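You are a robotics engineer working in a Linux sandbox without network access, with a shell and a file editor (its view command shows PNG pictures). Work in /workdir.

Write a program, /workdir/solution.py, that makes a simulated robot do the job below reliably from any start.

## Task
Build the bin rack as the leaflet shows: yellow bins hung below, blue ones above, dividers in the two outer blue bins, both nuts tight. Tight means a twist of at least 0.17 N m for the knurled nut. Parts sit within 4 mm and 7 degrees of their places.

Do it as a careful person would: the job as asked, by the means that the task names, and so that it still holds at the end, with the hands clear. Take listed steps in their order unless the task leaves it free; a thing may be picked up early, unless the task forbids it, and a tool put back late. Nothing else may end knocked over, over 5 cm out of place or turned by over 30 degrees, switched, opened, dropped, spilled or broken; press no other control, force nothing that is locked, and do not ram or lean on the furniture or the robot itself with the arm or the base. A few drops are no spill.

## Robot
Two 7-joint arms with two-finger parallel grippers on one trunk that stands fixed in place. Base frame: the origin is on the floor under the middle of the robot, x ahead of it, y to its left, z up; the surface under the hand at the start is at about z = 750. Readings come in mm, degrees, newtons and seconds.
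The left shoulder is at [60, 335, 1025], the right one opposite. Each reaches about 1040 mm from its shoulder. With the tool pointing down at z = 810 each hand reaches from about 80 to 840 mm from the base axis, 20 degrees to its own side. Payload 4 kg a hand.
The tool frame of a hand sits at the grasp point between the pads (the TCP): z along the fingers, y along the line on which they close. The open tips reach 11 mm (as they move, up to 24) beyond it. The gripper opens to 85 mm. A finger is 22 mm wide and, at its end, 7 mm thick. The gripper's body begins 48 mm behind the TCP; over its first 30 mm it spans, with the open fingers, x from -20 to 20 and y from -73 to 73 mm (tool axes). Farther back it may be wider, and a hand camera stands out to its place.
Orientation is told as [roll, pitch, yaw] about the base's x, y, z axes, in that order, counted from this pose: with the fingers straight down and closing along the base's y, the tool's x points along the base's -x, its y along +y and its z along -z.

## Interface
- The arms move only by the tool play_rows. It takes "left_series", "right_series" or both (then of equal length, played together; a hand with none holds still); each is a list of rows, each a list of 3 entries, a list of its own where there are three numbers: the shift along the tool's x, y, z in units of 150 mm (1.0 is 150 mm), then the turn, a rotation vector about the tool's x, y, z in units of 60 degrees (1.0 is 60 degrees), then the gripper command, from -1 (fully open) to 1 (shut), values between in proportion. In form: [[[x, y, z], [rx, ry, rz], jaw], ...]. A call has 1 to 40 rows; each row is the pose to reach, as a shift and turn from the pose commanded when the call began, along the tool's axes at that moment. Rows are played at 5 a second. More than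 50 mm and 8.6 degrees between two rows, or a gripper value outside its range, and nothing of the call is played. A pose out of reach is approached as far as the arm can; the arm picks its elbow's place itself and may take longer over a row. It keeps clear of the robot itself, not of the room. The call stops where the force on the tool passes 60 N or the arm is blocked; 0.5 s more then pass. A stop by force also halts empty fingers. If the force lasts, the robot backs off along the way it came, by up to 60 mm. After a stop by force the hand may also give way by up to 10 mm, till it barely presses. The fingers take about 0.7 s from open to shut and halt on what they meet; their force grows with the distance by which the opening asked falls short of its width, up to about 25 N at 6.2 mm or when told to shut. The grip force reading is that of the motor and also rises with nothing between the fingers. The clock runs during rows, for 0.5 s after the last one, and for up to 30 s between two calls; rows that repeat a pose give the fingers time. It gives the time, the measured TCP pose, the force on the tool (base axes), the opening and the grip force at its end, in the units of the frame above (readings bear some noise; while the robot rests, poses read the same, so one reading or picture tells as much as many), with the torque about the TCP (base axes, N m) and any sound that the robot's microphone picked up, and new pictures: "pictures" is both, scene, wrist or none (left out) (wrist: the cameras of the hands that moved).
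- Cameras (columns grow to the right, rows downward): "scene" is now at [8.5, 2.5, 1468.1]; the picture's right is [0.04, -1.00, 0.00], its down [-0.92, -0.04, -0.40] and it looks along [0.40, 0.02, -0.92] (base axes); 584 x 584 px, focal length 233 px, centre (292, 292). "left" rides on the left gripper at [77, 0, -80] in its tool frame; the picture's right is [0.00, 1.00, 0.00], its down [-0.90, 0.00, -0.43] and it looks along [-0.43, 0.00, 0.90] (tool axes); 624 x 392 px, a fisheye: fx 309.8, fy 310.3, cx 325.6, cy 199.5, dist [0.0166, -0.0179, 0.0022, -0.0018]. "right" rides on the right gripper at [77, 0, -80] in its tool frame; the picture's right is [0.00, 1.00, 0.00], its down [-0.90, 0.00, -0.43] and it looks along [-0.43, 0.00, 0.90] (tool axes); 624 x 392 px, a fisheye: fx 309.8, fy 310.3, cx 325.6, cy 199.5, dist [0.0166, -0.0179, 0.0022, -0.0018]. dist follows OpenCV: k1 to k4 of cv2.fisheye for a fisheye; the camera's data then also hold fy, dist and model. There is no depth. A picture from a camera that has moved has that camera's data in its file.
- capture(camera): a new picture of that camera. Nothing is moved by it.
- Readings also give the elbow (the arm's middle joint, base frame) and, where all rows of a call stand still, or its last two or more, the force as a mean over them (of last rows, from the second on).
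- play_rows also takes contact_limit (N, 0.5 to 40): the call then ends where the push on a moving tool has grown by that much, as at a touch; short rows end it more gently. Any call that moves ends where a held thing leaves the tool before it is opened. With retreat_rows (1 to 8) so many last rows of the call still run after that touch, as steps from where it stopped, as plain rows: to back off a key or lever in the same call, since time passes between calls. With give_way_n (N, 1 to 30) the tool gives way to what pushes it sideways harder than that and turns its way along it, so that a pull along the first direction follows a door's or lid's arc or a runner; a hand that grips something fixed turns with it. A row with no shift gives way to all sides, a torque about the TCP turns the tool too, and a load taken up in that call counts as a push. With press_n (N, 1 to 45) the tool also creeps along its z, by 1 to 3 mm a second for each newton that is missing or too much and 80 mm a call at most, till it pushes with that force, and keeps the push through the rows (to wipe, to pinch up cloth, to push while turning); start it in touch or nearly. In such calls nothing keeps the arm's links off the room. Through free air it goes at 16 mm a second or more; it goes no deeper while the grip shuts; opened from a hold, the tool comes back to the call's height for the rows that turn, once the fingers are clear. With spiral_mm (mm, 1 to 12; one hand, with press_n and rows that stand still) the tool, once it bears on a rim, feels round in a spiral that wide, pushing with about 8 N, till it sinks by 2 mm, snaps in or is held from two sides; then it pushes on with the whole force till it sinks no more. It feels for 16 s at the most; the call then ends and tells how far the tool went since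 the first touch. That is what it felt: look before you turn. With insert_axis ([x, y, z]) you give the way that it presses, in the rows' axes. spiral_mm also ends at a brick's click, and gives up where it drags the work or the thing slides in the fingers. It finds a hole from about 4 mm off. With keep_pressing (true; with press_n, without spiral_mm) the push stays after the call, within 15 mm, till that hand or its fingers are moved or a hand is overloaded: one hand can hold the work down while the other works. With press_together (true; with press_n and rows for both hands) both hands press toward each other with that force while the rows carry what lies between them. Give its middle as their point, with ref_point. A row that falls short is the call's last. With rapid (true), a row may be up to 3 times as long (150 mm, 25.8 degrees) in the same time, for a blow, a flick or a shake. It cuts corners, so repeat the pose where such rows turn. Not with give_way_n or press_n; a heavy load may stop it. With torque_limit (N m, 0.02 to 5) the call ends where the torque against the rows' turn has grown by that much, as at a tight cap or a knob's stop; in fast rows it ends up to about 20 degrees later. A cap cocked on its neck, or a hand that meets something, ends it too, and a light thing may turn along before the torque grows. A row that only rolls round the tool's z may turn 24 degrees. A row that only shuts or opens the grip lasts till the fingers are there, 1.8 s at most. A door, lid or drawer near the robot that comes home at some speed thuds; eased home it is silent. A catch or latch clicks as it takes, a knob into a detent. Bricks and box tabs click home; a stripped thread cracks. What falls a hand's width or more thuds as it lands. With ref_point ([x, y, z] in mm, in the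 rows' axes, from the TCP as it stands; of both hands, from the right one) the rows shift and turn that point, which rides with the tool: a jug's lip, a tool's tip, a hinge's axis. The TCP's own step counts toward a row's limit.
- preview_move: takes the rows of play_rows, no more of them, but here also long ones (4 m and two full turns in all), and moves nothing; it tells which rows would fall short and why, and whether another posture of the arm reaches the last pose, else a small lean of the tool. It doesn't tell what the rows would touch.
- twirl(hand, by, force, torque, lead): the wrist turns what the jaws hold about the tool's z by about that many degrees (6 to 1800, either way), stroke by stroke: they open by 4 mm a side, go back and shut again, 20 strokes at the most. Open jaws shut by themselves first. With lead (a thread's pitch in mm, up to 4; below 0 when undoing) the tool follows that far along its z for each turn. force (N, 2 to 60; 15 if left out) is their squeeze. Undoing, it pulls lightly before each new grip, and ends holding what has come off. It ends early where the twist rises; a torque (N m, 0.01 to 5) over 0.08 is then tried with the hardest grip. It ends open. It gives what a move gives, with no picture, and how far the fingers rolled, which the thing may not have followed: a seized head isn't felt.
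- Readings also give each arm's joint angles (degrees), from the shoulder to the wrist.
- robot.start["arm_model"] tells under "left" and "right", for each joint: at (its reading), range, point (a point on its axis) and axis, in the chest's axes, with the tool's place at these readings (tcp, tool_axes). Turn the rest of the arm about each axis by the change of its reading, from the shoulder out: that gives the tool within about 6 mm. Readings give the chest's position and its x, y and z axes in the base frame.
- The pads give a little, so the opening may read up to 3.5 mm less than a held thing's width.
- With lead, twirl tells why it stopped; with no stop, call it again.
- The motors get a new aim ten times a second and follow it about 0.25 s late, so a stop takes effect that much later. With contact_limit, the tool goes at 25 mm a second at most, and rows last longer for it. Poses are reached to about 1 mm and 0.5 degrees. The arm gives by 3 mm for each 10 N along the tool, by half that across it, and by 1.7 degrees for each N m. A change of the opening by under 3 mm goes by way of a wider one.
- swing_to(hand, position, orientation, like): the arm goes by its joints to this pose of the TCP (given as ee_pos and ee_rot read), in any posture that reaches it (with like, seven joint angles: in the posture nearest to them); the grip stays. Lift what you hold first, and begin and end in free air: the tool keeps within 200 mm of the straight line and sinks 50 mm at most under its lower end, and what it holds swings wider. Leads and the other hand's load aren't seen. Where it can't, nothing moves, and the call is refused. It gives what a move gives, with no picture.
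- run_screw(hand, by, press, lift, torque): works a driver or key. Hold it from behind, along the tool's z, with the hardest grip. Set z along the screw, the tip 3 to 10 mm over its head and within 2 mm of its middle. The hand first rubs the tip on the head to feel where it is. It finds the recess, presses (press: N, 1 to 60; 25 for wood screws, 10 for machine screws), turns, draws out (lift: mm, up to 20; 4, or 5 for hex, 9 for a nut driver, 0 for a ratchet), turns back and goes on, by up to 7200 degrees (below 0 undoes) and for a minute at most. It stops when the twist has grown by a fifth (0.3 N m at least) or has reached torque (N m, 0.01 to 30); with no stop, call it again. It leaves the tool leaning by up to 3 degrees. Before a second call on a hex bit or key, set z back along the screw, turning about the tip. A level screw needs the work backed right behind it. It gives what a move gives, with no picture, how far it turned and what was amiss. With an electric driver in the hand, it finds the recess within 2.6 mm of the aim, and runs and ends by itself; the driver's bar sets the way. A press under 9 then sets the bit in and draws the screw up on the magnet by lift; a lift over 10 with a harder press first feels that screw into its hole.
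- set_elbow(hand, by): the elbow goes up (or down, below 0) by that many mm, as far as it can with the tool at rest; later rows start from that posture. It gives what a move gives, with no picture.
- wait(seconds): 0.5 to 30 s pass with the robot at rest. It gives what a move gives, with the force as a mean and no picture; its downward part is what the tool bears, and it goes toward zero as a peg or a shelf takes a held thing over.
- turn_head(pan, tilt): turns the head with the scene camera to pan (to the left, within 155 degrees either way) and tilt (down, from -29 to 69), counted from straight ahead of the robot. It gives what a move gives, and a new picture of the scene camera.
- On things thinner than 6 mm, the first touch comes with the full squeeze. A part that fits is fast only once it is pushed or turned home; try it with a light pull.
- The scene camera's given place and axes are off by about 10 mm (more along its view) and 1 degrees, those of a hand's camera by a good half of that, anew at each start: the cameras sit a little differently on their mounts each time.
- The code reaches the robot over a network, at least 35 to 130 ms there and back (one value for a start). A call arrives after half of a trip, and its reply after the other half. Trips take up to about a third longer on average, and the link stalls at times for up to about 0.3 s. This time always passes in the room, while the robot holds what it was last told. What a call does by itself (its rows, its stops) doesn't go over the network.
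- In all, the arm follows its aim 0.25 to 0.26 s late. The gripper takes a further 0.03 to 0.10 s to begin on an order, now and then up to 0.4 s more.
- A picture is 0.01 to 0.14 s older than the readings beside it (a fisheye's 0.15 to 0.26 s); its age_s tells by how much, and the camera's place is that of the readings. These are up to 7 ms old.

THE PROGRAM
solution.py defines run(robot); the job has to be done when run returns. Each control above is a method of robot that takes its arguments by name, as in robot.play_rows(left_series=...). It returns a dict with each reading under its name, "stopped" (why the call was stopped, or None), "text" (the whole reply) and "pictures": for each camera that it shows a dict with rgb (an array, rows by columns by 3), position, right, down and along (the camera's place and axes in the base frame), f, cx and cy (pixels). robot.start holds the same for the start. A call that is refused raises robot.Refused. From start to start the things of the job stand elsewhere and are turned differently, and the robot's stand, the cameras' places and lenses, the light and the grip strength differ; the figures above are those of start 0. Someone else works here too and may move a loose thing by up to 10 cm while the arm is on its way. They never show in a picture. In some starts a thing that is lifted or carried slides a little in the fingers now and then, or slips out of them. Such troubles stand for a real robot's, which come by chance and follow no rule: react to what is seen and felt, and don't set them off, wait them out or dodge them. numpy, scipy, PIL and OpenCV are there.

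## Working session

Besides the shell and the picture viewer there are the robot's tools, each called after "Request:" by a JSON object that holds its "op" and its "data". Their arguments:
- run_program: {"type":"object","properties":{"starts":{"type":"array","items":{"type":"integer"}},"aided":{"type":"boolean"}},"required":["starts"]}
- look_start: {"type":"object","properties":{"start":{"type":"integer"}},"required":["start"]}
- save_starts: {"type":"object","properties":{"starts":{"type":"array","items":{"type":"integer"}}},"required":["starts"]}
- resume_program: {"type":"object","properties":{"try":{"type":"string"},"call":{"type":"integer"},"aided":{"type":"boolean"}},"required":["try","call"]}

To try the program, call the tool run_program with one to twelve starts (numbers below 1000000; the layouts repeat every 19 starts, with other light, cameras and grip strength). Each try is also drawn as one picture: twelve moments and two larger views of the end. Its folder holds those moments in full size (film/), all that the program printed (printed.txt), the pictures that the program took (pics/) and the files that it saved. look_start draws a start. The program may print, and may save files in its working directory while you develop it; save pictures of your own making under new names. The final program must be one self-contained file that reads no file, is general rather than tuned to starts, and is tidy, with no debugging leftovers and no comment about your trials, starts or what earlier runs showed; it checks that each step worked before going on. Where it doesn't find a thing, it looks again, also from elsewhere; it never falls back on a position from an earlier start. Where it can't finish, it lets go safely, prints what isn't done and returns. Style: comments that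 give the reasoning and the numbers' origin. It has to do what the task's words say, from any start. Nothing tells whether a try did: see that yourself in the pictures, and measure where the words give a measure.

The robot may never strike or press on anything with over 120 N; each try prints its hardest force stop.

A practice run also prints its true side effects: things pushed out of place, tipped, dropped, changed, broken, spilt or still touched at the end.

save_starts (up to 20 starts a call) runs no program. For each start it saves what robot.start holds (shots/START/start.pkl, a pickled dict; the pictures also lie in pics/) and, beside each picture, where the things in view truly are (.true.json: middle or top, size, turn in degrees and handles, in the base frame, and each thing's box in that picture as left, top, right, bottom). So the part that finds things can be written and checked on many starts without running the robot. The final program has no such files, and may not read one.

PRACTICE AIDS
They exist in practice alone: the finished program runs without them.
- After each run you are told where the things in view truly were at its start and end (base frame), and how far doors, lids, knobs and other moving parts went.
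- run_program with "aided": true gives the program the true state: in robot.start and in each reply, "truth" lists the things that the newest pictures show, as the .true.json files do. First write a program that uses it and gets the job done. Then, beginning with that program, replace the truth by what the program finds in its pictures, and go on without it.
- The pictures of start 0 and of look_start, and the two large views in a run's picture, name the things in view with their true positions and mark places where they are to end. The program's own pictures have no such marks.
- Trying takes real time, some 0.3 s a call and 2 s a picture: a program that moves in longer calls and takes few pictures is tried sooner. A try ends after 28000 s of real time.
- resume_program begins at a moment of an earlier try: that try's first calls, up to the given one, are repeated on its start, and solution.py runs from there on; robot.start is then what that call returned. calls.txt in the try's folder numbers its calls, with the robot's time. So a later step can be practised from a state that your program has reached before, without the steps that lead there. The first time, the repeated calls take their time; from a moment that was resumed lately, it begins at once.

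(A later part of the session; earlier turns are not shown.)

```bash
cd /workdir && cat src/p7_find.py src/p85_seat.py
```

```text
# ----------------------------------------------------------------------------
# Finding the parts
# ----------------------------------------------------------------------------
# How each part can lie: turns from upright, the usual way first.
RESTS = {"foot": [turn()],
         "bin": [turn(), turn(y=90), turn(y=-90), turn(y=180), turn(x=-78)],
         "rail": [turn(), turn(x=90)],
         "sign": [turn(), turn(x=102)],
         "sleeve": [turn(), turn(x=90)],
         "nut": [turn(), turn(x=180), turn(x=90)],
         "divider": [turn(), turn(x=90)],
         "full holder": [turn()]}
# A true find has at least this share of its edges borne out; chance fits stay below it.
LEAST_SCORE = {"foot": 0.4, "bin": 0.4, "rail": 0.5, "sign": 0.45, "sleeve": 0.45, "nut": 0.45,
               "divider": 0.45, "full holder": 0.3}
ROUND = ("sleeve", "nut")
GROUNDS = (TABLE_Z, TABLE_Z + 8)  # the table and the boards on it


def colour_share(view, colour):
    """A picture of how surely each pixel has that colour (0 to 1)."""
    if colour not in view.colours:
        r, g, b = cv2.split(view.image)
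        top = np.maximum(np.maximum(r, g), b) + 10
        # The brighter quarter of a picture is mostly the table, which serves as white.
        light = top / np.percentile(top[clear_pixels(view) > 0][::7], 75)
        chroma = 1 - (np.minimum(np.minimum(r, g), b) + 10) / top
        # Each ramp runs from what the wood and the table reach under a colour cast to what the part shows.
        measure, none, full = {"yellow": ((np.minimum(r, g) - b) / top, 0.28, 0.42),
                               "blue": ((b - np.maximum(r, g)) / top, 0.2, 0.4),
                               "red": ((r - np.maximum(g, b) - np.abs(g - b)) / top, 0.25, 0.42),
                               "black": (np.maximum(light, chroma), 0.55, 0.35),
                               "dark": (np.maximum(light, 1.7 * chroma), 0.95, 0.7),
                               "grey": (chroma, 0.5, 0.3),
                               "pale": (np.maximum(chroma, 1.15 - light), 0.7, 0.5)}[colour]
        view.colours[colour] = np.clip((measure - none) / (full - none), 0, 1).astype(np.float32)
    return view.colours[colour]


def colour_agreement(part, views, blockers):
    """How much of the part's body shows its colour."""
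    points, shares = apply(part.pose, part.shape.core), [np.zeros(1)]
    for view in views:
        seen = in_sight(view, points, [b for b in blockers if b is not part])
        if seen.any():
            shares.append(view.sample(view.project(points[seen])[None], colour_share(view, part.colour))[0])
    return np.concatenate(shares).mean()


def resting(kind, R, x, y, ground):
    return pose([x, y, ground - (SHAPES[kind].corners @ R.T)[:, 2].min()], R)


def overlap(a, b, depth=1.5):
    """Whether two parts reach into each other."""
    if np.linalg.norm(a.middle - b.middle) > a.shape.radius + b.shape.radius:
        return False
    inside = b.shape.distance(apply(inverse(b.pose) @ a.pose, a.shape.core)) < -depth
    return inside.any() or np.linalg.norm(a.middle - b.middle) < 0.8 * min(a.shape.radius, b.shape.radius, 20)


class Search:
    """Several views laid over each other on level planes: what lies in a plane comes out sharp."""

    def __init__(self, views, centre, half_size):
        self.views = views
        self.fine = Grid(centre, half_size, 1.5)
        self.grid = Grid(np.add(centre, 0.75), half_size, 3.0)
        self.maps = {}

    def _blend(self, z, picture_of):
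        total, weights = 0, 1e-3
        for view in self.views:
            pixels, valid = self.fine.pixels(view, z)
            if valid.any():
                # Near and steep views are sharper, and less of the plane is hidden from them.
                way = view.eye - self.fine.points(z, 4)
                weight = ((way[..., 2] * 350 / (way * way).sum(-1)).clip(0, 1.3) ** 4).astype(np.float32)
                weight = cv2.resize(weight, self.fine.size) * cv2.erode(valid.astype(np.float32), None)
                total, weights = total + picture_of(view, pixels) * weight, weights + weight
        return total / (weights + 0.03) + np.zeros(self.fine.size[::-1], np.float32)

    def _coarse(self, image, blur):
        image = cv2.GaussianBlur(image, (0, 0), blur)
        scale = np.array([[2, 0, 0.5], [0, 2, 0.5]], float)
        return cv2.warpAffine(image, scale, self.grid.size, flags=cv2.INTER_LINEAR | cv2.WARP_INVERSE_MAP)

    def edges(self, z):
        """Edge directions as doubled angles, so that both sides of an edge count alike."""
        def directions(view, pixels):
            flat = view.sample(pixels)
            dx, dy = cv2.Sobel(flat, -1, 1, 0), cv2.Sobel(flat, -1, 0, 1)
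            add = np.ones((1, 3), np.float32)
            doubled = cv2.transform(dx * dx - dy * dy, add) + 2j * cv2.transform(dx * dy, add)
            return doubled / (np.abs(doubled) + (0.3 * cv2.transform(flat, add) + 30) ** 2)

        key = 4 * round(z / 4)
        if key not in self.maps:
            field = self._blend(key, directions).astype(np.complex64)
            self.maps[key] = self._coarse(field.real.copy(), 1.2) + 1j * self._coarse(field.imag.copy(), 1.2)
        return self.maps[key]

    def colour(self, colour, z):
        key = (colour, 8 * round(z / 8))
        if key not in self.maps:
            self.maps[key] = self._coarse(self._blend(key[1], lambda v, p: v.sample(p, colour_share(v, colour))), 1.0)
        return self.maps[key]

    def _correlate(self, image, offsets, weights):
        """For every place, the weighted sum of the image at these offsets from it."""
        cells, which = np.unique(np.round(offsets / self.grid.pitch).astype(int), axis=0, return_inverse=True)
        summed = np.zeros(len(cells), image.dtype)
        np.add.at(summed, which.ravel(), weights)
        reach = np.abs(cells).max()
        rows, columns = image.shape
        total = np.zeros(image.shape, np.float32)
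        for layer, factors in ((image.real, summed.real), (image.imag, summed.imag))[:1 + np.iscomplexobj(image)]:
            layer = np.pad(layer, reach)
            for (i, j), factor in zip(cells + reach, factors):
                cv2.scaleAdd(layer[j:j + rows, i:i + columns], float(factor), total, total)
        return total

    def candidates(self, kind, colour, R, count):
        """The likeliest poses of a part lying that way, by its level edges and its colour."""
        shape = SHAPES[kind]
        T = resting(kind, R, 0, 0, 0)
        T[:2, 3] -= apply(T, shape.middle)[:2]
        weights = np.zeros(len(shape.points))
        for eye in ((0, 0, 2000), (400, 0, 900), (-400, 0, 900), (0, 400, 900), (0, -400, 900)):
            index, outline = shape.visible(apply(inverse(T), eye))
            weights[index] += np.where(outline, 1.0, 0.4) * shape.lengths[index]
        points, tangents = apply(T, shape.points), shape.tangents @ R.T
        weights *= (np.abs(tangents[:, 2]) < 0.3) & (points[:, 2] < 60)
        # Edges across a long part are few, yet they alone fix its place along its length.
        across = np.abs(tangents[:, 1]) > 0.7
        weights[across] *= np.sqrt(weights[~across].sum() / weights[across].sum())
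        weights = -weights / weights.sum() * (tangents[:, 0] + 1j * tangents[:, 1]) ** 2
        levels = 6 * np.round(points[:, 2] / 6)
        layers = [(weights != 0) & (levels == z) for z in np.unique(levels[weights != 0])]
        core = apply(T, shape.core)
        upright_round = kind in ROUND and abs(R[2, 2]) > 0.5
        span = 360 if kind in ("foot", "bin") or abs(R[2, 2]) < 0.5 else 180
        best = np.full(self.grid.size[::-1], -1.0, np.float32)
        choice = np.zeros(best.shape + (2,), np.float32)
        for yaw in [0] if upright_round else np.arange(0, span, min(15, np.degrees(5 / shape.radius))):
            Z = turn(z=yaw)
            tint = self._correlate(self.colour(colour, TABLE_Z + 4 + np.median(core[:, 2])), (core @ Z.T)[:, :2],
                                   np.full(len(core), 1 / len(core)))
            for ground in GROUNDS:
                score = tint * sum(self._correlate(self.edges(ground + points[m, 2].mean()), (points[m] @ Z.T)[:, :2],
                                                   weights[m] * np.exp(2j * np.radians(yaw))) for m in layers)
                choice[score > best] = yaw, ground
                best = np.maximum(best, score)
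        peaks = np.argwhere((best == ndimage.maximum_filter(best, 5)) & (best > 0.02))
        peaks = sorted(map(tuple, peaks), key=lambda p: -best[p])[:count]
        return [(best[p], pose([*self.grid.place(p[1], p[0]), choice[p][1]], turn(z=choice[p][0])) @ T) for p in peaks]

    def nearest_views(self, part):
        """The closest views, all of one hand: the two arms' readings differ by a mm or two."""
        views = [v for v in self.views if in_sight(v, part.middle[None], [])[0]] or self.views
        views.sort(key=lambda v: np.linalg.norm(v.eye - part.middle))
        return [v for v in views if v.hand is views[0].hand][:6]

    def judge(self, kind, colour, T, known):
        """Fits a part there, also turned end for end or over, and keeps the better way."""
        middle = SHAPES[kind].middle
        twins = {"bin": [turn(z=180)], "foot": [turn(z=180)], "nut": [turn(x=180)]}.get(kind, [])
        ways = [Part(kind, T @ pose(middle - R @ middle, R), colour) for R in [turn()] + twins]
        for part in ways:
            views = self.nearest_views(part)
            tilt = {"bin": 5.0, "foot": 0.1}.get(kind, 1.0)  # a bin may rest on a board's edge
            part.score = fit(part, views, known, (4, 4, 3, tilt, tilt, 3), (2.5, 2, 1.5, 1.2, 1, 0.8))
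            part.score *= colour_agreement(part, views, known)
        if kind == "foot":  # the plate is the same either way round: only the posts tell
            return max(ways, key=lambda foot: self.post_support(foot, known))
        return max(ways, key=lambda part: part.score)

    def post_support(self, foot, known):
        shares = [np.zeros(1)]
        for view in self.views:
            sight = Sight.of_part(view, foot, known)
            high = sight.points[:, 2] > COLLAR_TOP - 1
            if high.any():
                sight.equations(foot.pose, 1.5)
                shares.append(sight.support[high])
        return np.concatenate(shares).mean()

    def find(self, kind, colour, count, known):
        """Up to count parts of a kind that are none of the known ones, the surest first."""
        judged, found = [], []
        for number, R in enumerate(RESTS[kind]):
            fresh = [T for _, T in self.candidates(kind, colour or COLOURS[kind], R, 40)
                     if not any(overlap(Part(kind, T), other) for other in known)]
            judged += [self.judge(kind, colour, T, known) for T in fresh[:count + (6 if "holder" in kind else 2)]]
            found = []
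            for part in sorted(judged, key=lambda p: -p.score):
                if part.score > LEAST_SCORE[kind] and not any(overlap(part, other) for other in known + found):
                    found.append(part)
            # Other ways of lying are tried only while a find is missing or doubtful.
            if len(found) >= count and found[count - 1].score > LEAST_SCORE[kind] + 0.06:
                break
        return found[:count]

    def clutter(self, pairs, parts):
        """Points of things that stand in the room and are no parts of the kit."""
        points, apart, sine = crossings(pairs)
        points = points[(np.abs(apart) < 2) & (sine > 0.2) & (points[:, 2] > TABLE_Z + 30) & (points[:, 2] < 1080)]
        for part in parts:
            points = points[part.shape.distance(apply(inverse(part.pose), points)) > 25]
        # A false match stands alone; a printed thing gives a crowd of points.
        distinct = np.unique(np.round(points / 6), axis=0) * 6
        crowd = (np.linalg.norm(distinct[:, None] - distinct, axis=2) < 35).sum(1)
        found = [distinct[crowd >= 5]]
        # Big plain bins give no matches, but all views agree on their colour.
        for colour, z in itertools.product(("yellow", "blue"), TABLE_Z + np.arange(30, 160, 24)):
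            solid = ndimage.binary_opening(self.colour(colour, z) > 0.75, np.ones((31, 31)))
            skin = solid & ~ndimage.binary_erosion(solid, iterations=2)
            found.append(self.grid.points(z)[skin][::6])
        return np.vstack(found)


KIT = (("foot", None, 1), ("bin", "yellow", 4), ("bin", "blue", 4), ("nut", None, 2), ("sleeve", None, 2),
       ("sign", None, 1), ("rail", None, 2), ("full holder", None, 1))


# ----------------------------------------------------------------------------
# Feeling a held part down into its seat
# ----------------------------------------------------------------------------
LONG = ("rail", "sign")


def search_path(round_):
    """Sideways offsets about a mm apart: a spiral, or for a slot first to and fro across it."""
    turns = np.linspace(0, 3.5, 300)
    path = 1.3 * turns[:, None] * np.c_[np.cos(2 * np.pi * turns), np.sin(2 * np.pi * turns)]
    if not round_:
        across = np.interp(np.linspace(0, 4, 200), range(5), [0, 2, -3, 4, 0])
        path = np.vstack([np.c_[0 * across, across], path[70:] * [0.8, 1]])
    run = np.r_[0, np.cumsum(np.linalg.norm(np.diff(path, axis=0), axis=1))]
    return path[np.searchsorted(run, np.arange(1.0, run[-1], 1.0))]


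class Seating:
    """The clearances are finer than the arm's steps, so the part goes down in short legs.

    After each the steady load is read (a call's own contact stop also trips on harmless clicks).
    Heights count from the seat; the shift is x, y and yaw in the seat's frame.
    """

    def __init__(self, hand, seat, observe, note):
        self.hand, self.seat, self.observe, self.note = hand, seat, observe, note
        self.kind = hand.load.kind
        self.shift, self.idle = np.zeros(3), np.zeros(6)

    @property
    def height(self):
        return (self.hand.aim @ self.hand.grip)[2, 3] - self.seat[2, 3]

    def move(self, height, step, **options):
        x, y, yaw = self.shift
        goal = self.seat @ pose([x, y, height], turn(z=yaw)) @ inverse(self.hand.grip)
        stop = self.hand.play(line(self.hand.aim, goal, step), rest=3, **options)
        if stop and "as was asked" not in stop:
            raise Setback(stop)
        self.note("leg", height, self.shift, stop, np.round(self.load()[:3], 1), self.load()[3:], np.round(self.bearing(), 1))

    def weigh(self):
        """Notes the load in free air, which all later readings are counted from."""
        readings = []
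        for _ in range(3):  # one reading of the torque scatters by 0.025 N m
            self.hand.rig.call("wait", seconds=0.5)
            readings.append(self.hand.wrench)
        self.idle = np.mean(readings, axis=0)

    def load(self):
        """Force (N) and torque (N m) on the part, about its origin, in the seat's axes."""
        force, moment = (self.hand.wrench - self.idle).reshape(2, 3)
        moment = moment + np.cross(self.hand.tool[:3, 3] - self.hand.load.pose[:3, 3], force) / 1000
        return np.r_[force @ self.seat[:3, :3], moment @ self.seat[:3, :3]]

    def bearing(self):
        """How hard each end is held up, as a share of the least push that counts.

        A long part turns between the pads at 0.17 N m, so one end never bears much over 1 N.
        """
        load = self.load()
        if self.kind in LONG:
            return (load[2] / 2 + np.array([1, -1]) * load[4] * 500 / POST_X) / 0.7
        return np.full(2, load[2] / 2.2)

    def give_way(self):
        """Follows a sideways push; hand and grip together yield about 0.3 mm a newton."""
        load = self.load()
        step = np.r_[0.3 * load[:2] * (np.abs(load[:2]) > 1.2), 0.0]
        if self.kind in LONG and abs(load[5]) > 0.06:
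            step[2] = 2.5 * load[5]
        self.shift += np.clip(step, [-1, -1, -0.4], [1, 1, 0.4])
        return step.any()

    def search(self, end):
        """Slides the end that is held up about, still pressing, till it sinks."""
        centre, height = self.shift.copy(), self.height
        for x, y in search_path(self.kind in ROUND):
            if self.kind in LONG:  # turn about the other end, which may be on its post already
                self.shift = centre + [x, y / 2, (2 * end - 1) * np.degrees(y / 2 / POST_X)]
            else:
                self.shift = centre + [x, y, 0]
            self.move(height, 0.6)
            if self.bearing()[end] < 0.7:
                return
            if np.linalg.norm(self.load()[:2]) > 7:  # held from the side: in, but wedged
                self.give_way()
                return
        raise Setback(f"the {self.hand.load} does not go in")

    def feel(self, bottom):
        """Down to a height, past whatever the part catches on."""
        for _ in range(60):
            if self.bearing().max() > 1:
                if self.give_way():
                    self.move(self.height, 0.6)
                if self.bearing().max() > 1:
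                    self.search(int(np.argmax(self.bearing())))
                    self.observe()
            if self.height < bottom + 0.5:
                return
            self.give_way()
            self.move(max(self.height - 1.5, bottom), 0.8)
        raise Setback(f"the {self.hand.load} keeps catching")

    def slide(self, bottom):
        """Down along the posts or slots, where only friction and wedging can hold it up."""
        for _ in range(30):
            if self.height < bottom + 0.5:
                return
            if self.load()[2] > 5 or (self.kind in LONG and abs(self.load()[4]) > 0.1):
                self.give_way()
                self.move(self.height + 2, 1)
                self.observe()
            self.give_way()
            self.move(max(self.height - 15, bottom), 4, contact_limit=10)
        raise Setback(f"the {self.hand.load} is wedged")

    def land(self):
        """The last few mm, till the seat bears the part."""
        while self.load()[2] < 2.5:
            if self.height < -5:
                raise Setback(f"nothing bears the {self.hand.load}")
            self.give_way()
            self.move(self.height - 1.2, 0.8)
```

```bash
cd /workdir && cat src/p8_plan.py src/p90_job.py
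```

```text
# ----------------------------------------------------------------------------
# Planning: grasps, room and routes
# ----------------------------------------------------------------------------
X, Y, Z = np.eye(3)
ARMS_APART = 170.0  # the links are up to 110 mm thick, and the robot picks its elbows' places itself
STANDOFF = 70.0  # from this far back, the camera has the grasped spot in the middle of its picture


class Grasp:
    """A way to hold a part: the tool's pose in the part's frame, and the openings that go with it."""

    def __init__(self, contact, closing, approach, width, depth, play, cost):
        axes = np.c_[np.cross(closing, approach), closing, approach]
        self.pose = pose(np.add(contact, approach * (depth - tip_depth(width))), axes)
        self.width, self.cost = width, cost
        self.wide, self.loose = round(min(width + 2 * play, 85)), round(width + 5)


def pinches(contact, closing, approach, width, depths, leans=(0, 15, 30), cost=0.0, plays=(9, 4)):
    """Grasps of one spot: leaning about the closing line, with the tips so deep beyond the spot."""
    return [Grasp(contact, flip * closing, turn(*(angle * closing)) @ approach, width, depth, play,
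                  cost + 0.03 * abs(angle) + 0.5 * i + 0.7 * j)
            for angle in sorted({s * a for a in leans for s in (-1, 1)}) for flip in (-1, 1)
            for i, depth in enumerate(depths) for j, play in enumerate(plays)]


def all_grasps():
    """Each kind's grasps; those that cost 3 or more serve to pick up what has fallen over."""
    grasps = {kind: [] for kind in ("bin", "rail", "sign", "sleeve", "nut", "divider")}
    grasps["bin"] += pinches((0, 35.9, 32), Y, -Z, 9.6, (18, 9))  # hook and back wall together
    grasps["bin"] += pinches((0, 8, 33), X, -Z, 53.8, (22, 14, 6, 2), cost=0.3)
    grasps["bin"] += pinches((0, 0, 10), X, Z, 53.8, (12,), cost=3)
    grasps["bin"] += pinches((0, -22, 16), X, Y, 53.8, (10,), cost=3)
    grasps["bin"] += pinches((0, 20, 16), X, -Y, 53.8, (10,), cost=3)
    for s in (-1, 1):
        grasps["bin"] += pinches((s * 25.6, 17.5, 32), X, -Z, BIN_WALL, (20, 8), (0,), 1.0, (5,))
        grasps["bin"] += pinches((s * 25.6, -22, 29), X, -Z, BIN_WALL, (16, 8), (0, 15, 30), 1.5, (5,))
        grasps["bin"] += pinches((s * 16, 24, 19.7), Z, -s * X, 39.4, (8,), (0, 20), 3)
        for x in (-34, 34):
            grasps["rail"] += pinches((x, 0, 17.8), Z, s * Y, 35.6, (6, 4), (0,), 3)
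        for x in (-119.5, 119.5):
            grasps["sign"] += pinches((x, 0, 13.25), Z, s * Y, 7.9, (5, 3), (0,), 3, (6,))
        grasps["divider"] += pinches((0, 0, 14), X, s * Y, 46.4, (0.9,), (0,), 3)
    for x in (0, -25, 25, -50, 50):
        grasps["rail"] += pinches((x, 0, 26), Y, -Z, 3.2, (19, 11, 6), cost=abs(x) / 30)
        grasps["sign"] += pinches((x, 0, 40), Y, -Z, 3.4, (19, 13, 7), cost=abs(x) / 30)
    grasps["sleeve"] += pinches((0, 0, 24), Y, -Z, 19.6, (15, 8, 3), (0, 30, 40, 50), plays=(12, 5))
    grasps["sleeve"] += pinches((0, 0, 20), Y, -Z, 19.6, (2,), (50, 90), 3)
    grasps["nut"] += pinches((0, 0, 15), Y, -Z, 24, (11, 5), (0,), plays=(12, 5))
    grasps["nut"] += pinches((0, 0, 15), Y, -Z, 24, (7, 3.5), (15, 25), 0.5, (12, 5))
    grasps["nut"] += pinches((0, 0, 4), Y, Z, 15.8, (3,), (0, 15), 3)
    grasps["nut"] += pinches((0, 0, -2), Y, X, 15.8, (6,), (0,), 3)
    grasps["divider"] += pinches((0, 0, 37), Y, -Z, 2.8, (18, 9), plays=(7,))
    grasps["divider"] += pinches((0, 0, 43), X, -Z, 21.8, (2,), (0, 20), 2, (6,))
    return grasps


GRASPS = all_grasps()
SYMMETRIES = {"bin": [np.eye(4)],
              "nut": [pose(rotation=turn(z=a)) for a in range(0, 360, 15)],
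              "sleeve": [pose([0, 0, z], turn(x=over) @ turn(z=a))
                         for z, over in ((0, 0), (35.7, 180)) for a in range(0, 360, 15)],
              **{kind: [np.eye(4), pose(rotation=turn(z=180))] for kind in ("rail", "sign", "divider")}}


def backed(tool, distance):
    return shifted(tool, -distance * tool[:3, 2])


def separation(shape, T, other, other_T, far=30.0):
    """The gap between two shapes, up to far: wherever convex solids meet, an edge of one is in the other."""
    relative = inverse(T) @ other_T
    least = far
    for a, b, move in ((shape, other, relative), (other, shape, inverse(relative))):
        middle = apply(move, b.middle)
        if np.linalg.norm(middle - np.clip(middle, a.low, a.high)) > b.radius + far:
            return far
        points = apply(move, b.points)
        points = points[((points > a.low - far) & (points < a.high + far)).all(1)]
        if len(points):
            least = min(least, a.distance(points).min())
    return least


class World:
    """What is known to be where."""

    def __init__(self):
        self.parts, self.clutter = [], np.zeros((0, 3))
        self.failed = []  # grasps that went wrong lately; others are tried first

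    def room(self, shape, T, ignore=()):
        """The gap between a shape and the nearest thing, up to 30 mm."""
        least = min([30.0] + [separation(shape, T, p.shape, p.pose) for p in self.parts if p not in ignore])
        points = apply(inverse(T), self.clutter)
        points = points[((points > shape.low - 40) & (points < shape.high + 40)).all(1)]
        # The clutter's points lie loosely on its surface, so it gets 10 mm more.
        return min(least, shape.distance(points).min() - 10) if len(points) else least

    def hand_cost(self, part, T, grasp, taking):
        """What speaks against the hand's way in (taking) or out at a part at T; inf if it is barred."""
        tool = T @ grasp.pose
        gripper = gripper_shape(grasp.wide if taking else grasp.loose)
        ground = apply(T, part.shape.corners)[:, 2].min() if taking else TABLE_Z
        tips = apply(tool, gripper_shape(round(grasp.width)).corners)[:, 2]
        if tips.min() < min(ground, GROUNDS[1]) + 0.4:
            return np.inf
        ways = [(gripper, backed(tool, d)) for d in (0, 15, 35, STANDOFF)]
        if taking and min(separation(shape, at, part.shape, T) for shape, at in ways[:2]) < 0.3:
            return np.inf
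        ways += [(gripper_shape(round(grasp.width)), shifted(tool, h * UP)) for h in (20, 50, 90)]
        # A hung bin is located by its rail, so the fingers may come close to that.
        guides = [p for p in self.parts if p.kind == "rail" and p.placed and part.kind == "bin" and not taking]
        least = 30.0
        for shape, at in ways:
            least = min(least, self.room(shape, at, [part] + guides))
            if min([least] + [separation(shape, at, p.shape, p.pose) for p in guides]) < 1.2:
                return np.inf
        return 0.4 * max(0.0, 7 - least) + 0.04 * max(0.0, 20 - least)

    def stances(self, hand, part, T, grasp, rise):
        """A part at T looks the same turned by its symmetries: those poses with their cost in reach."""
        poses = np.array([T @ S for S in SYMMETRIES[part.kind]])
        tools = poses @ grasp.pose
        steep = tools[:, 2, 2] < -0.55
        if not steep.any():
            return []
        poses, tools = poses[steep], tools[steep]
        lifted, back = tools.copy(), tools.copy()
        lifted[:, 2, 3] += rise
        back[:, :3, 3] -= STANDOFF * tools[:, :3, 2]
        margin = reach_margin(hand.name, np.concatenate([tools, lifted, back])).reshape(3, -1).min(0)
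        costs = 0.12 * np.maximum(0, 25 - margin) + 0.3 * np.maximum(0, 14 - margin)
        return sorted([(c, P) for c, P, m in zip(costs, poses, margin) if m > 7], key=lambda pair: pair[0])

    def best_stance(self, stances, part, grasp, taking):
        best = (np.inf, None)
        for cost, T in stances:
            if cost >= best[0]:
                break
            best = min(best, (cost + self.hand_cost(part, T, grasp, taking), T), key=lambda pair: pair[0])
        return best

    def plan(self, hands, part, goal, rise, taking=True):
        """The best (cost, hand, grasp, pose to take it at, pose to put it at) for a direct move.

        With goal None only the taking counts, with taking False only the putting.
        """
        options = []
        for hand, grasp in itertools.product(hands, GRASPS[part.kind]):
            take = self.stances(hand, part, part.pose, grasp, 45) if taking else [(0.0, None)]
            put = take and (self.stances(hand, part, goal, grasp, rise) if goal is not None else [(0.0, None)])
            if put:
                cost = grasp.cost + self.failed.count((hand, grasp))
                options.append((cost + take[0][0] + put[0][0], cost, hand, grasp, take, put))
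        plans = []
        for least, cost, hand, grasp, take, put in sorted(options, key=lambda option: option[0]):
            if taking and goal is not None and plans and least >= plans[0][0]:
                break
            take_cost, at = self.best_stance(take, part, grasp, True) if taking else take[0]
            if take_cost < np.inf:
                put_cost, to = self.best_stance(put, part, grasp, False) if goal is not None else put[0]
                if put_cost < np.inf:
                    plans.append((cost + take_cost + put_cost, hand, grasp, at, to))
                    plans.sort(key=lambda plan: plan[0])
        return plans

    def route(self, hand, goal):
        """Poses by way of which the hand and its load get to goal, no higher than they must."""
        start, load = hand.aim, [hand.load] if hand.load else []
        bodies = [(gripper_shape(round(max(hand.opening, hand.order)), filled=True), np.eye(4))]
        bodies += [(part.shape, hand.grip) for part in load]
        other = hand.rig.other(hand)
        other_body = other.body

        def room(tool):
            gaps = [self.room(shape, tool @ T, load) for shape, T in bodies]
            gaps += [separation(shape, tool @ T, other_body.shape, other_body.pose) for shape, T in bodies]
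            return min(gaps + [lowest(tool) - TABLE_Z - 45])  # over pens, pegs and parts that someone has moved

        def lowest(tool):
            return min(apply(tool @ T, shape.corners)[:, 2].min() for shape, T in bodies)

        # The ends may be nearer to things than the way between them.
        wanted = 26 if load else 18  # a load may slide down in the fingers
        need_start, need_goal = min(room(start) - 1, wanted), min(room(goal) - 1, wanted)
        apart = min(ARMS_APART - 20, hand.apart(start[None])[0] - 5)
        shoulder = np.array([60.0, SIDE[hand.name] * 335.0, 0.0])
        for floor, pull in [(0, 0)] + list(itertools.product(range(830, 1040, 30), (0, 45, -45, 90))):
            vias = [shifted(T, max(0.0, floor - lowest(T)) * UP + pull * unit((shoulder - T[:3, 3]) * [1, 1, 0]))
                    for T in (start, goal)]
            legs = [sweep(hand.name, a, b, int(2 + max(gap(a, b)[0] / 12, count)))
                    for a, b, count in ((start, vias[0], 0), (*vias, 48), (vias[1], goal, 0))]
            if reach_margin(hand.name, np.concatenate(legs)[2:]).min() < min(4, reach_margin(hand.name, start[None])[0]):
                continue
            if hand.apart(np.concatenate(legs)).min() < apart:
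                continue
            ends = [(need_start, start), (need_goal, goal)]
            if all(room(T) >= min([wanted] + [need + 0.15 * gap(T, end)[0] for need, end in ends])
                   for T in np.concatenate(legs)):
                return vias + [goal]
        return None

    def lookouts(self, hand, holds, distance):
        """Poses from which the hand's camera sees the other hand's load from the side, best first.

        holds: the poses that the other hand will take meanwhile; the first is the one to look at.
        """
        other, angles = hand.rig.other(hand), list(itertools.product(range(0, 360, 15), (22, 32, 45)))
        part, spot = other.load, holds[0][:3, 3]
        axes = [tool_axes(yaw, dip - 65) for yaw, dip in angles]  # the camera looks 25 degrees off the tool's z
        tools = np.array([pose(spot - R @ (distance * MOUNT[:3, 2] + MOUNT[:3, 3]), R) for R in axes])
        looks, margin = tools[:, :3, :3] @ MOUNT[:3, 2], reach_margin(hand.name, tools)
        # The holding camera cannot tell what moves in the plane between the pads: look across that.
        costs = (4 * (1 - np.abs(looks @ other.tool[:3, 1])) + 0.08 * np.maximum(0, 30 - margin)
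                 + 0.001 * np.linalg.norm(tools[:, :3, 3] - hand.aim[:3, 3], axis=1))
        possible = np.all([margin > 10] + [hand.apart(tools, T) > ARMS_APART for T in holds], 0)
        gripper, holder, found = gripper_shape(10), other.body, []
        points = apply(holds[0] @ other.grip, part.shape.points[::3])
        for cost, T in sorted(zip(costs[possible], tools[possible]), key=lambda pair: pair[0]):
            if (apply(T, gripper.corners)[:, 2].min() > TABLE_Z + 50 and self.room(gripper, T, [part]) > 22
                    and all(separation(gripper, T, holder.shape, hold) > 22
                            and separation(gripper, T, part.shape, hold @ other.grip) > 22 for hold in holds)):
                eyes = apply(T, MOUNT[:3, 3]) + 0 * points
                hidden = np.any([p.shape.crosses(apply(inverse(p.pose), points), apply(inverse(p.pose), eyes))
                                 for p in self.parts + [holder] if p is not part], axis=0)
                found.append((cost + 3 * hidden.mean(), T))
                if len(found) == 12:
                    break
        return sorted(found, key=lambda pair: pair[0])


# ----------------------------------------------------------------------------
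# The leaflet
# ----------------------------------------------------------------------------
RAIL_TOP = 35.8
FLAT = ("rail", "sign", "divider")
HOVER = 26.0  # a part waits this far over its entry, in case it has slid down in the fingers


class Place:
    """Where a part belongs: its pose on the thing that carries it.

    entry: how far above its seat the part first meets that thing.
    """

    def __init__(self, kind, colour, carrier, offset, entry):
        self.kind, self.colour, self.carrier, self.entry = kind, colour or COLOURS[kind], carrier, entry
        self.offset, self.part = pose(offset), None
        self.rise = entry + HOVER
        self.lead = np.array([0, -8.0 if kind == "bin" else 0.0, self.rise])  # a bin's wall has to pass the rail's top

    @property
    def pose(self):
        return self.carrier.part.pose @ self.offset

    def suits(self, part):
        return (part.kind, part.colour) == (self.kind, self.colour) and not part.placed

    def miss(self, part):
        """How far a part is off this place: (mm at its middle, degrees)."""
        middle = pose(part.shape.middle)
        return min((gap(self.pose @ middle, part.pose @ S @ middle) for S in SYMMETRIES[self.kind]),
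                   key=lambda miss: miss[1])


def leaflet(foot):
    """The leaflet's steps in their order, each a list of places."""
    base = Place("foot", None, None, (0, 0, 0), 0)
    base.part = foot

    def on_posts(kind, xs, z):
        return [Place(kind, None, base, (x, 0, z), POST_TOP - z) for x in xs]

    def on_rail(colour, rail):
        return [Place("bin", colour, rail, (x, -HOOK_Y, RAIL_TOP - HOOK_Z), 11) for x in NOTCHES]

    lower, upper = on_posts("rail", [0], 20), on_posts("rail", [0], 92)
    blue = on_rail("blue", upper[0])
    return [lower, on_rail("yellow", lower[0]), on_posts("sleeve", (-POST_X, POST_X), 56), upper, blue,
            [Place("divider", None, outer, (0, SLOT_Y, BIN_WALL), 37) for outer in (blue[0], blue[-1])],
            on_posts("sign", [0], 128), on_posts("nut", (-POST_X, POST_X), 145.5)]


# ----------------------------------------------------------------------------
# Moving about
# ----------------------------------------------------------------------------
def parking(hand):
    return pose([400, SIDE[hand.name] * 520, 1080], tool_axes(SIDE[hand.name] * 40))


class Mover:
    """Leads the hands through free air."""

    def __init__(self, robot):
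        self.rig, self.world = Rig(robot), World()
        self.steps = []

    def note(self, *words):
        pass

    def path_to(self, hand, goal):
        """Rows to goal that are clear of the room and that the arm can follow, or None."""
        vias = self.world.route(hand, goal)
        if vias:
            speed = 30 if hand.load else 42
            legs = [(a, b) for a, b in zip([hand.aim] + vias, vias) if max(gap(a, b)) > 0.01]
            path = [T for a, b in legs for T in hand.way(a, b, speed)] or [goal]
            if hand.can_follow(path):
                return path
        return None

    def follow(self, hand, path, picture=False):
        stop = "no free way" if path is None else hand.play(path, rest=2, picture=picture)
        if stop:
            raise Setback(stop)

    def travel(self, hand, goal, picture=False):
        path = self.path_to(hand, goal)
        if not path:
            self.note("DETOUR", hand.name)
            self.park(self.rig.other(hand))
            self.park(hand)
            path = self.path_to(hand, goal)
        self.follow(hand, path, picture)

    def park(self, hand):
        """To the hand's own side, high over the table, where the arm can also be set straight."""
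        goal = parking(hand)
        if gap(hand.aim, goal)[0] > 30:
            self.follow(hand, self.path_to(hand, goal))
        if hand.astray:
            self.rig.call("swing_to", hand=hand.name, position=goal[:3, 3].tolist(),
                          orientation=[0, 0, SIDE[hand.name] * 40],
                          like=joint_angles(hand.name, goal[None])[0][0].tolist())
            hand.lose_aim()
```

```bash
cd /workdir && cat src/p92_look.py src/p94_work.py
```

```text
# ----------------------------------------------------------------------------
# Looking: the survey of the table and closer looks
# ----------------------------------------------------------------------------
# Where the left camera looks on the table (x, y), from which height, with which yaw, pitch and
# opening; the right one mirrors it.  Many yaws and openings, as these views also calibrate it.
SURVEY = [(480, 250, 1110, 15, 5, 85), (640, 300, 1090, 25, -10, 60), (560, 60, 1100, 90, 22, 85),
          (560, 280, 1110, 90, 10, 35), (560, 480, 1110, 90, 5, 10), (720, 420, 1100, 180, 22, 85),
          (460, 380, 1100, 180, 5, 60), (660, 150, 1090, 180, 18, 35), (560, 540, 1110, 265, 15, 10),
          (560, 200, 1100, 265, 5, 85)]
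TABLE = ((590, -70), (340, 690))  # middle and half size of the part of the table that the arms reach


def viewpoint(spot, height, R):
    """The tool's pose at which the camera sees a spot from that height, above the fingers in its picture."""
    ray = R @ turn(y=-11) @ UP
    eye = spot + ray * (height - spot[2]) / ray[2]
    return pose(eye - R @ MOUNT[:3, 3], R)


class Looker(Mover):
    """Keeps the world's model true to what the cameras show."""

    def tour(self):
        views = []
        for x, y, height, yaw, pitch, opening in SURVEY:
            paths = {}
            for hand in self.rig.hands:
                side = SIDE[hand.name]
                hand.order = opening
                paths[hand] = hand.way(hand.aim, viewpoint(np.array([x, side * y, 770]), height,
                                                           tool_axes(side * yaw, pitch)), 42)
            if self.rig.play(paths, rest=3, picture=True):
                views += [hand.look() for hand in self.rig.hands]
            else:
                views += [hand.view() for hand in self.rig.hands]
        return views

    def circle(self, spot):
        """Near views of a spot from up to six sides, by the hand on its side of the table."""
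        hand, views = self.rig.left if spot[1] > 0 else self.rig.right, []
        self.park(self.rig.other(hand))
        hand.order = 85
        for yaw in SIDE[hand.name] * np.arange(-20, 300, 55):
            tools = np.array([viewpoint(np.r_[spot[:2], 770], height, tool_axes(yaw, pitch, roll))
                              for height in (1000, 1050, 1100) for pitch, roll in
                              ((0, 0), (15, 0), (-15, 0), (10, 20), (10, -20), (30, 0), (-30, 0))])
            tools = [T for T in tools[reach_margin(hand.name, tools) > 12]
                     if self.world.room(gripper_shape(85), T) > 25]
            path = next(filter(None, (self.path_to(hand, T) for T in tools[:3])), None)
            if path:
                self.follow(hand, path, picture=True)
                views.append(hand.view())
        return views

    def survey(self):
        views, pairs = self.tour(), []
        own = {hand: [view for view in views if view.hand is hand] for hand in self.rig.hands}
        for hand in self.rig.hands:
            hand.mount = find_mount(own[hand])
            for view in own[hand]:
                view.set_mount(hand.mount)
            matches = matched_rays(own[hand])
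            hand.mount = level_mount(hand.mount, own[hand], matches)
            pairs += matches
        search, parts = Search(views, *TABLE), []
        for kind, colour, count in KIT:
            parts += search.find(kind, colour, count, parts)
        for hand in self.rig.hands:
            hand.mount = calibrate(hand.mount, own[hand], [Part(p.kind, p.pose, p.colour) for p in parts])
        for part in parts:
            self.refit(part, search.nearest_views(part), parts)
        self.world.clutter = search.clutter(pairs, parts)
        for pair in [p for p in parts if p.kind == "full holder"]:
            parts.remove(pair)
            parts += [Part("holder", pair.pose)] + [Part("divider", pair.pose @ pose([0, y, 0])) for y in HOLDER_SLOTS]
        self.world.parts = parts
        foot = parts[0]
        foot.placed = True
        self.steps = leaflet(foot)

    def missing(self):
        """How many parts of each (kind, colour) the leaflet needs beyond the known ones."""
        wanted = collections.Counter((place.kind, place.colour) for step in self.steps for place in step)
        return wanted - collections.Counter((part.kind, part.colour) for part in self.world.parts)

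    def update(self, search, near, radius):
        """Checks the rack and the loose parts around a spot, and looks there for all that are missing."""
        parts = self.world.parts
        for part in [p for p in parts if not p.placed and p.kind not in ("holder", "divider")]:
            if np.linalg.norm((part.middle - near)[:2]) < radius:
                seen = search.judge(part.kind, part.colour, part.pose, [p for p in parts if p is not part])
                self.note("check", str(part), part.pose[:3, 3], seen.score)
                if seen.score > LEAST_SCORE[part.kind]:
                    part.pose = seen.pose
                else:
                    parts.remove(part)
        for place in self.open_places():
            if self.missing()[place.kind, place.colour] and place.kind != "nut":
                part = Part(place.kind, place.pose, place.colour)
                if self.accept(place, part, search.nearest_views(part)):
                    parts.append(part)
        for (kind, colour), count in self.missing().items():
            for part in search.find(kind, colour, count, parts):
                self.note("found", part, part.pose, search.nearest_views(part)[::-1], part.score)
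                parts.append(part)

    def look_again(self, near):
        """First closely around a spot, then, while parts are missing, over the whole table."""
        views = self.circle(near)
        if views:
            self.update(Search(views, near[:2], (230, 230)), near, 170)
        if self.missing():
            for hand in self.rig.hands:
                self.park(hand)
            self.update(Search(views + self.tour(), *TABLE), near, np.inf)

    def open_places(self):
        """The empty places of the first step that has any."""
        return next(filter(None, ([place for place in step if not place.part] for step in self.steps)), [])

    def accept(self, place, part, views):
        """Books a part as placed if the views show it there, well within the task's 4 mm and 7 degrees."""
        part.pose = place.pose
        score = self.refit(part, views, spread=(2, 2, 2, 2, 2, 1))
        score *= colour_agreement(part, views, self.world.parts)
        distance, angle = place.miss(part)
        self.note("OFF", score, np.r_[(inverse(place.pose) @ part.pose)[:3, 3], turn_vector(inverse(place.pose) @ part.pose)])
        if score < LEAST_SCORE[part.kind] or distance > 3 or angle > 5.5:
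            return False
        part.placed, place.part = True, part
        if part.kind != "bin":
            part.pose = place.pose
        return True

    def refit(self, part, views, blockers=None, spread=(3, 3, 1.0, 0.5, 0.5, 2), riders=()):
        before = part.pose
        spread = np.array(spread, float)
        if part.kind in ROUND and abs(part.pose[2, 2]) > 0.9:
            spread[5] = 0
        if part.kind == "foot":
            spread[3:5] = 0
            part.pose = pose(part.pose[:3, 3], turn(z=heading(part.pose)))
        blockers = self.world.parts if blockers is None else blockers
        score = fit(part, views, blockers, spread, riders=riders)
        self.note("refit", part, before, views, score)
        return score

    def check_rack(self, view, spread):
        foot, *riders = [p for p in self.world.parts if p.placed]
        return self.refit(foot, [view], spread=spread, riders=riders)

    def measure_grip(self, hand, view):
        """Finds how the part sits in the fingers: as it did, or slid down between them."""
        part, tool = hand.load, hand.tool
        before, tries = tool @ hand.grip, []
        down = unit(np.cross(tool[:3, 1], np.cross(tool[:3, 1], UP)) + 1e-3 * tool[:3, 2])
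        frame = pose(tool[:3, 3], np.c_[np.cross(tool[:3, 1], down), tool[:3, 1], down])
        # Of a round part the fingers leave too little to see to tell its turn, and nothing turns it.
        spread = (0.4, 0, 3, 0, 0, 0) if part.kind in ROUND else (3, 0, 3, 0, 4, 0)
        for slide in (0, -4, 4, 8, 12, 16, 20, 24):
            part.pose = shifted(before, slide * down)
            score = fit(part, [view], self.world.parts, spread, (5, 3.5, 2.5, 2, 1.4, 1, 0.7, 0.7, 0.7), frame=frame)
            # Chance bears out a third of any outline; a move has to be clearly better than none.
            tries.append((part.seen * (score - 0.33) * (0.8 if gap(part.pose, before)[0] > 3 else 1), score, part.seen, part.pose))
        evidence, score, part.seen, part.pose = max(tries, key=lambda entry: entry[0])
        self.note("grip", part, before, [view], score)
        if evidence < 3:
            part.pose = before
        hand.grip = inverse(tool) @ part.pose

    def post_watcher(self, hand, holds):
        """Puts the free hand where its camera sees the held part from the side, if there is such a place."""
        watcher = self.rig.other(hand)
        ranges = ((270, 0), (330, 0.5)) if hand.load.kind in LONG else ((195, 0), (250, 0.7))
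        options = [(cost + extra, T) for distance, extra in ranges
                   for cost, T in self.world.lookouts(watcher, holds, distance)]
        watcher.order = 10
        for cost, T in sorted(options, key=lambda pair: pair[0])[:8]:
            path = self.path_to(watcher, T)
            if path:
                self.follow(watcher, path)
                self.note("lookout", cost, T[:3, 3], T[:3, 2])
                if hand.can_follow(holds):
                    return watcher
        self.note("NO LOOKOUT")
        self.park(watcher)
        return None

    def side_view(self, watcher):
        """A picture by the watching hand, moved to where it shows the rack as the working hand found it."""
        view = watcher.look()
        rack = {p: p.pose for p in self.world.parts if p.placed}
        foot = next(iter(rack))
        self.check_rack(view, (3, 3, 3, 0, 0, 0.4))
        view.set_mount(inverse(view.tool) @ rack[foot] @ inverse(foot.pose) @ view.camera)
        for part, T in rack.items():
            part.pose = T
        return view

    def observe(self, hand, watcher):
        if watcher:
            self.measure_grip(hand, self.side_view(watcher))
        elif hand.load.kind not in FLAT:
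            self.measure_grip(hand, hand.look())


# ----------------------------------------------------------------------------
# Handling the parts
# ----------------------------------------------------------------------------
class Worker(Looker):
    """Takes parts, brings them to the rack and seats them."""

    def grip(self, hand, part, grasp, at):
        """Closes in on a part with two looks and shuts the fingers on it."""
        symmetry = inverse(part.pose) @ at
        hand.order, hand.grasp = grasp.wide, grasp
        self.travel(hand, backed(at @ grasp.pose, STANDOFF), picture=True)
        views = [hand.view()]
        if self.refit(part, views) < LEAST_SCORE[part.kind]:
            raise Setback(f"the {part} is not where it was", part)
        stop = hand.play(line(hand.aim, backed(part.pose @ symmetry @ grasp.pose, 32), 8), rest=2, picture=True,
                         contact_limit=6)
        views.append(hand.view())
        self.refit(part, views, spread=(2, 2, 1, 0.5, 0.5, 1.5))
        if stop or fit(part, views[1:], self.world.parts, np.zeros(6), (1.0,)) < LEAST_SCORE[part.kind]:
            raise Setback(f"the {part} is not where it was", part)
        part.pose = part.pose @ symmetry
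        goal = part.pose @ grasp.pose
        stop = hand.play([backed(goal, 32), *line(backed(goal, 32), goal, 3)], rest=1, contact_limit=5)
        self.note("down", stop, hand)
        if stop:
            raise Setback(f"the fingers met something at the {part}", part)
        hand.set_opening(0, rest=1)
        self.note("shut", hand.opening, grasp.width, hand)
        if not hand.holds or hand.opening > grasp.width + 2:
            raise Setback(f"the grip on the {part} reads {hand.opening} mm", part)
        # The pads have centred the part and turned it flat to them.
        slip = inverse(hand.tool) @ part.pose @ grasp.pose
        hand.grip = pose(slip[:3, 3] * [1, 0, 1], turn(y=turn_vector(slip)[1])) @ inverse(grasp.pose)
        hand.load = part

    def take(self, hand, part, grasp, at):
        self.park(self.rig.other(hand))
        if hand.astray:
            self.park(hand)
        self.grip(hand, part, grasp, at)
        self.follow(hand, hand.way(hand.aim, shifted(hand.aim, 55 * UP), 10), picture=True)
        if part.kind not in FLAT:
            self.measure_grip(hand, hand.view())

    def release(self, hand):
        """Opens a little and draws back along the fingers; gives the view from there."""
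        hand.load = None
        hand.set_opening(hand.grasp.loose, rest=1)
        self.follow(hand, hand.way(hand.aim, backed(hand.aim, STANDOFF), 15), picture=True)
        return hand.view()

    def bring(self, hand, place, to):
        """Carries the part to just over its place; gives the hand that then watches it, if any."""
        hand.grip = hand.grip @ inverse(inverse(place.pose) @ to)
        hand.load.pose = hand.tool @ hand.grip

        def tool_at(height):
            return place.pose @ pose(height * UP) @ inverse(hand.grip)

        self.travel(hand, place.pose @ pose(place.lead) @ inverse(hand.grip), picture=True)
        view = hand.view()
        if place.kind not in FLAT:
            self.measure_grip(hand, view)
        self.check_rack(view, (2, 2, 0.7, 0, 0, 0.4))
        if place.kind == "divider":
            self.refit(place.carrier.part, [view], spread=(1, 1, 0.7, 1, 1, 0.5))
        hand.raise_elbow()
        if place.kind not in FLAT:
            return None
        return self.post_watcher(hand, [hand.aim, tool_at(place.rise / 2), tool_at(0), backed(tool_at(0), STANDOFF)])

    def seat(self, hand, place, watcher):
        part = hand.load
        seating = Seating(hand, place.pose, lambda: self.observe(hand, watcher), self.note)
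        if watcher:
            seating.observe()
        seating.move(place.entry + 8, 4)
        seating.observe()
        seating.weigh()
        seating.move(place.entry + 2, 2)
        seating.feel(max(place.entry - (21 if place.kind != "divider" else 10), 3.5))
        seating.slide(3.5)
        seating.land()
        views = [self.release(hand)] + ([self.side_view(watcher)] if watcher else [])
        if not self.accept(place, part, views):
            raise Setback(f"the {part} does not sit in its place", part)


class Job(Worker):
    def choose(self):
        """The next move: the cheapest one of the cheapest way to share the parts among the places."""
        places = self.open_places()
        parts = [part for part in self.world.parts if places[0].suits(part)]
        if not parts:
            raise Setback(f"no {places[0].kind} is in sight")
        plans = [[self.world.plan(self.rig.hands, part, place.pose, place.rise) for part in parts] for place in places]
        costs = np.array([[plan[0][0] if plan else 30.0 for plan in row] for row in plans])
        i, j = min(zip(*linear_sum_assignment(costs)), key=lambda pair: costs[pair])
        return places[i], parts[j], plans[i][j]

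    def fill(self):
        place, part, plans = self.choose()
        if not plans:
            raise Setback(f"no hand can bring the {part} to its place")
        cost, hand, grasp, at, to = plans[0]
        self.note("PLAN", str(part), hand.name, cost, grasp.pose[:3, 3], grasp.pose[:3, 2], grasp.width)
        self.world.failed.append((hand, grasp))
        self.take(hand, part, grasp, at)
        watcher = self.bring(hand, place, to)
        self.note("BROUGHT", hand, place, watcher)
        self.seat(hand, place, watcher)
        self.world.failed.clear()

    def recover(self, setback):
        for hand in self.rig.hands:
            if hand.load:
                raise setback
            if hand.grasp and self.world.room(hand.body.shape, hand.tool) < 15:
                hand.set_opening(max(hand.order, hand.grasp.loose))
                hand.play(hand.way(hand.aim, backed(hand.aim, STANDOFF), 15))
        if setback.part:
            self.world.parts.remove(setback.part)
            self.look_again(setback.part.middle)

    def build(self):
        setbacks = 0
        while self.open_places():
            self.note("STEP")
            try:
                self.fill()
            except Setback as setback:
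                print(f"Setback: {setback}.")
                self.note("SETBACK", setback)
                setbacks += 1
                if setbacks > 4:
                    raise
                self.recover(setback)
```

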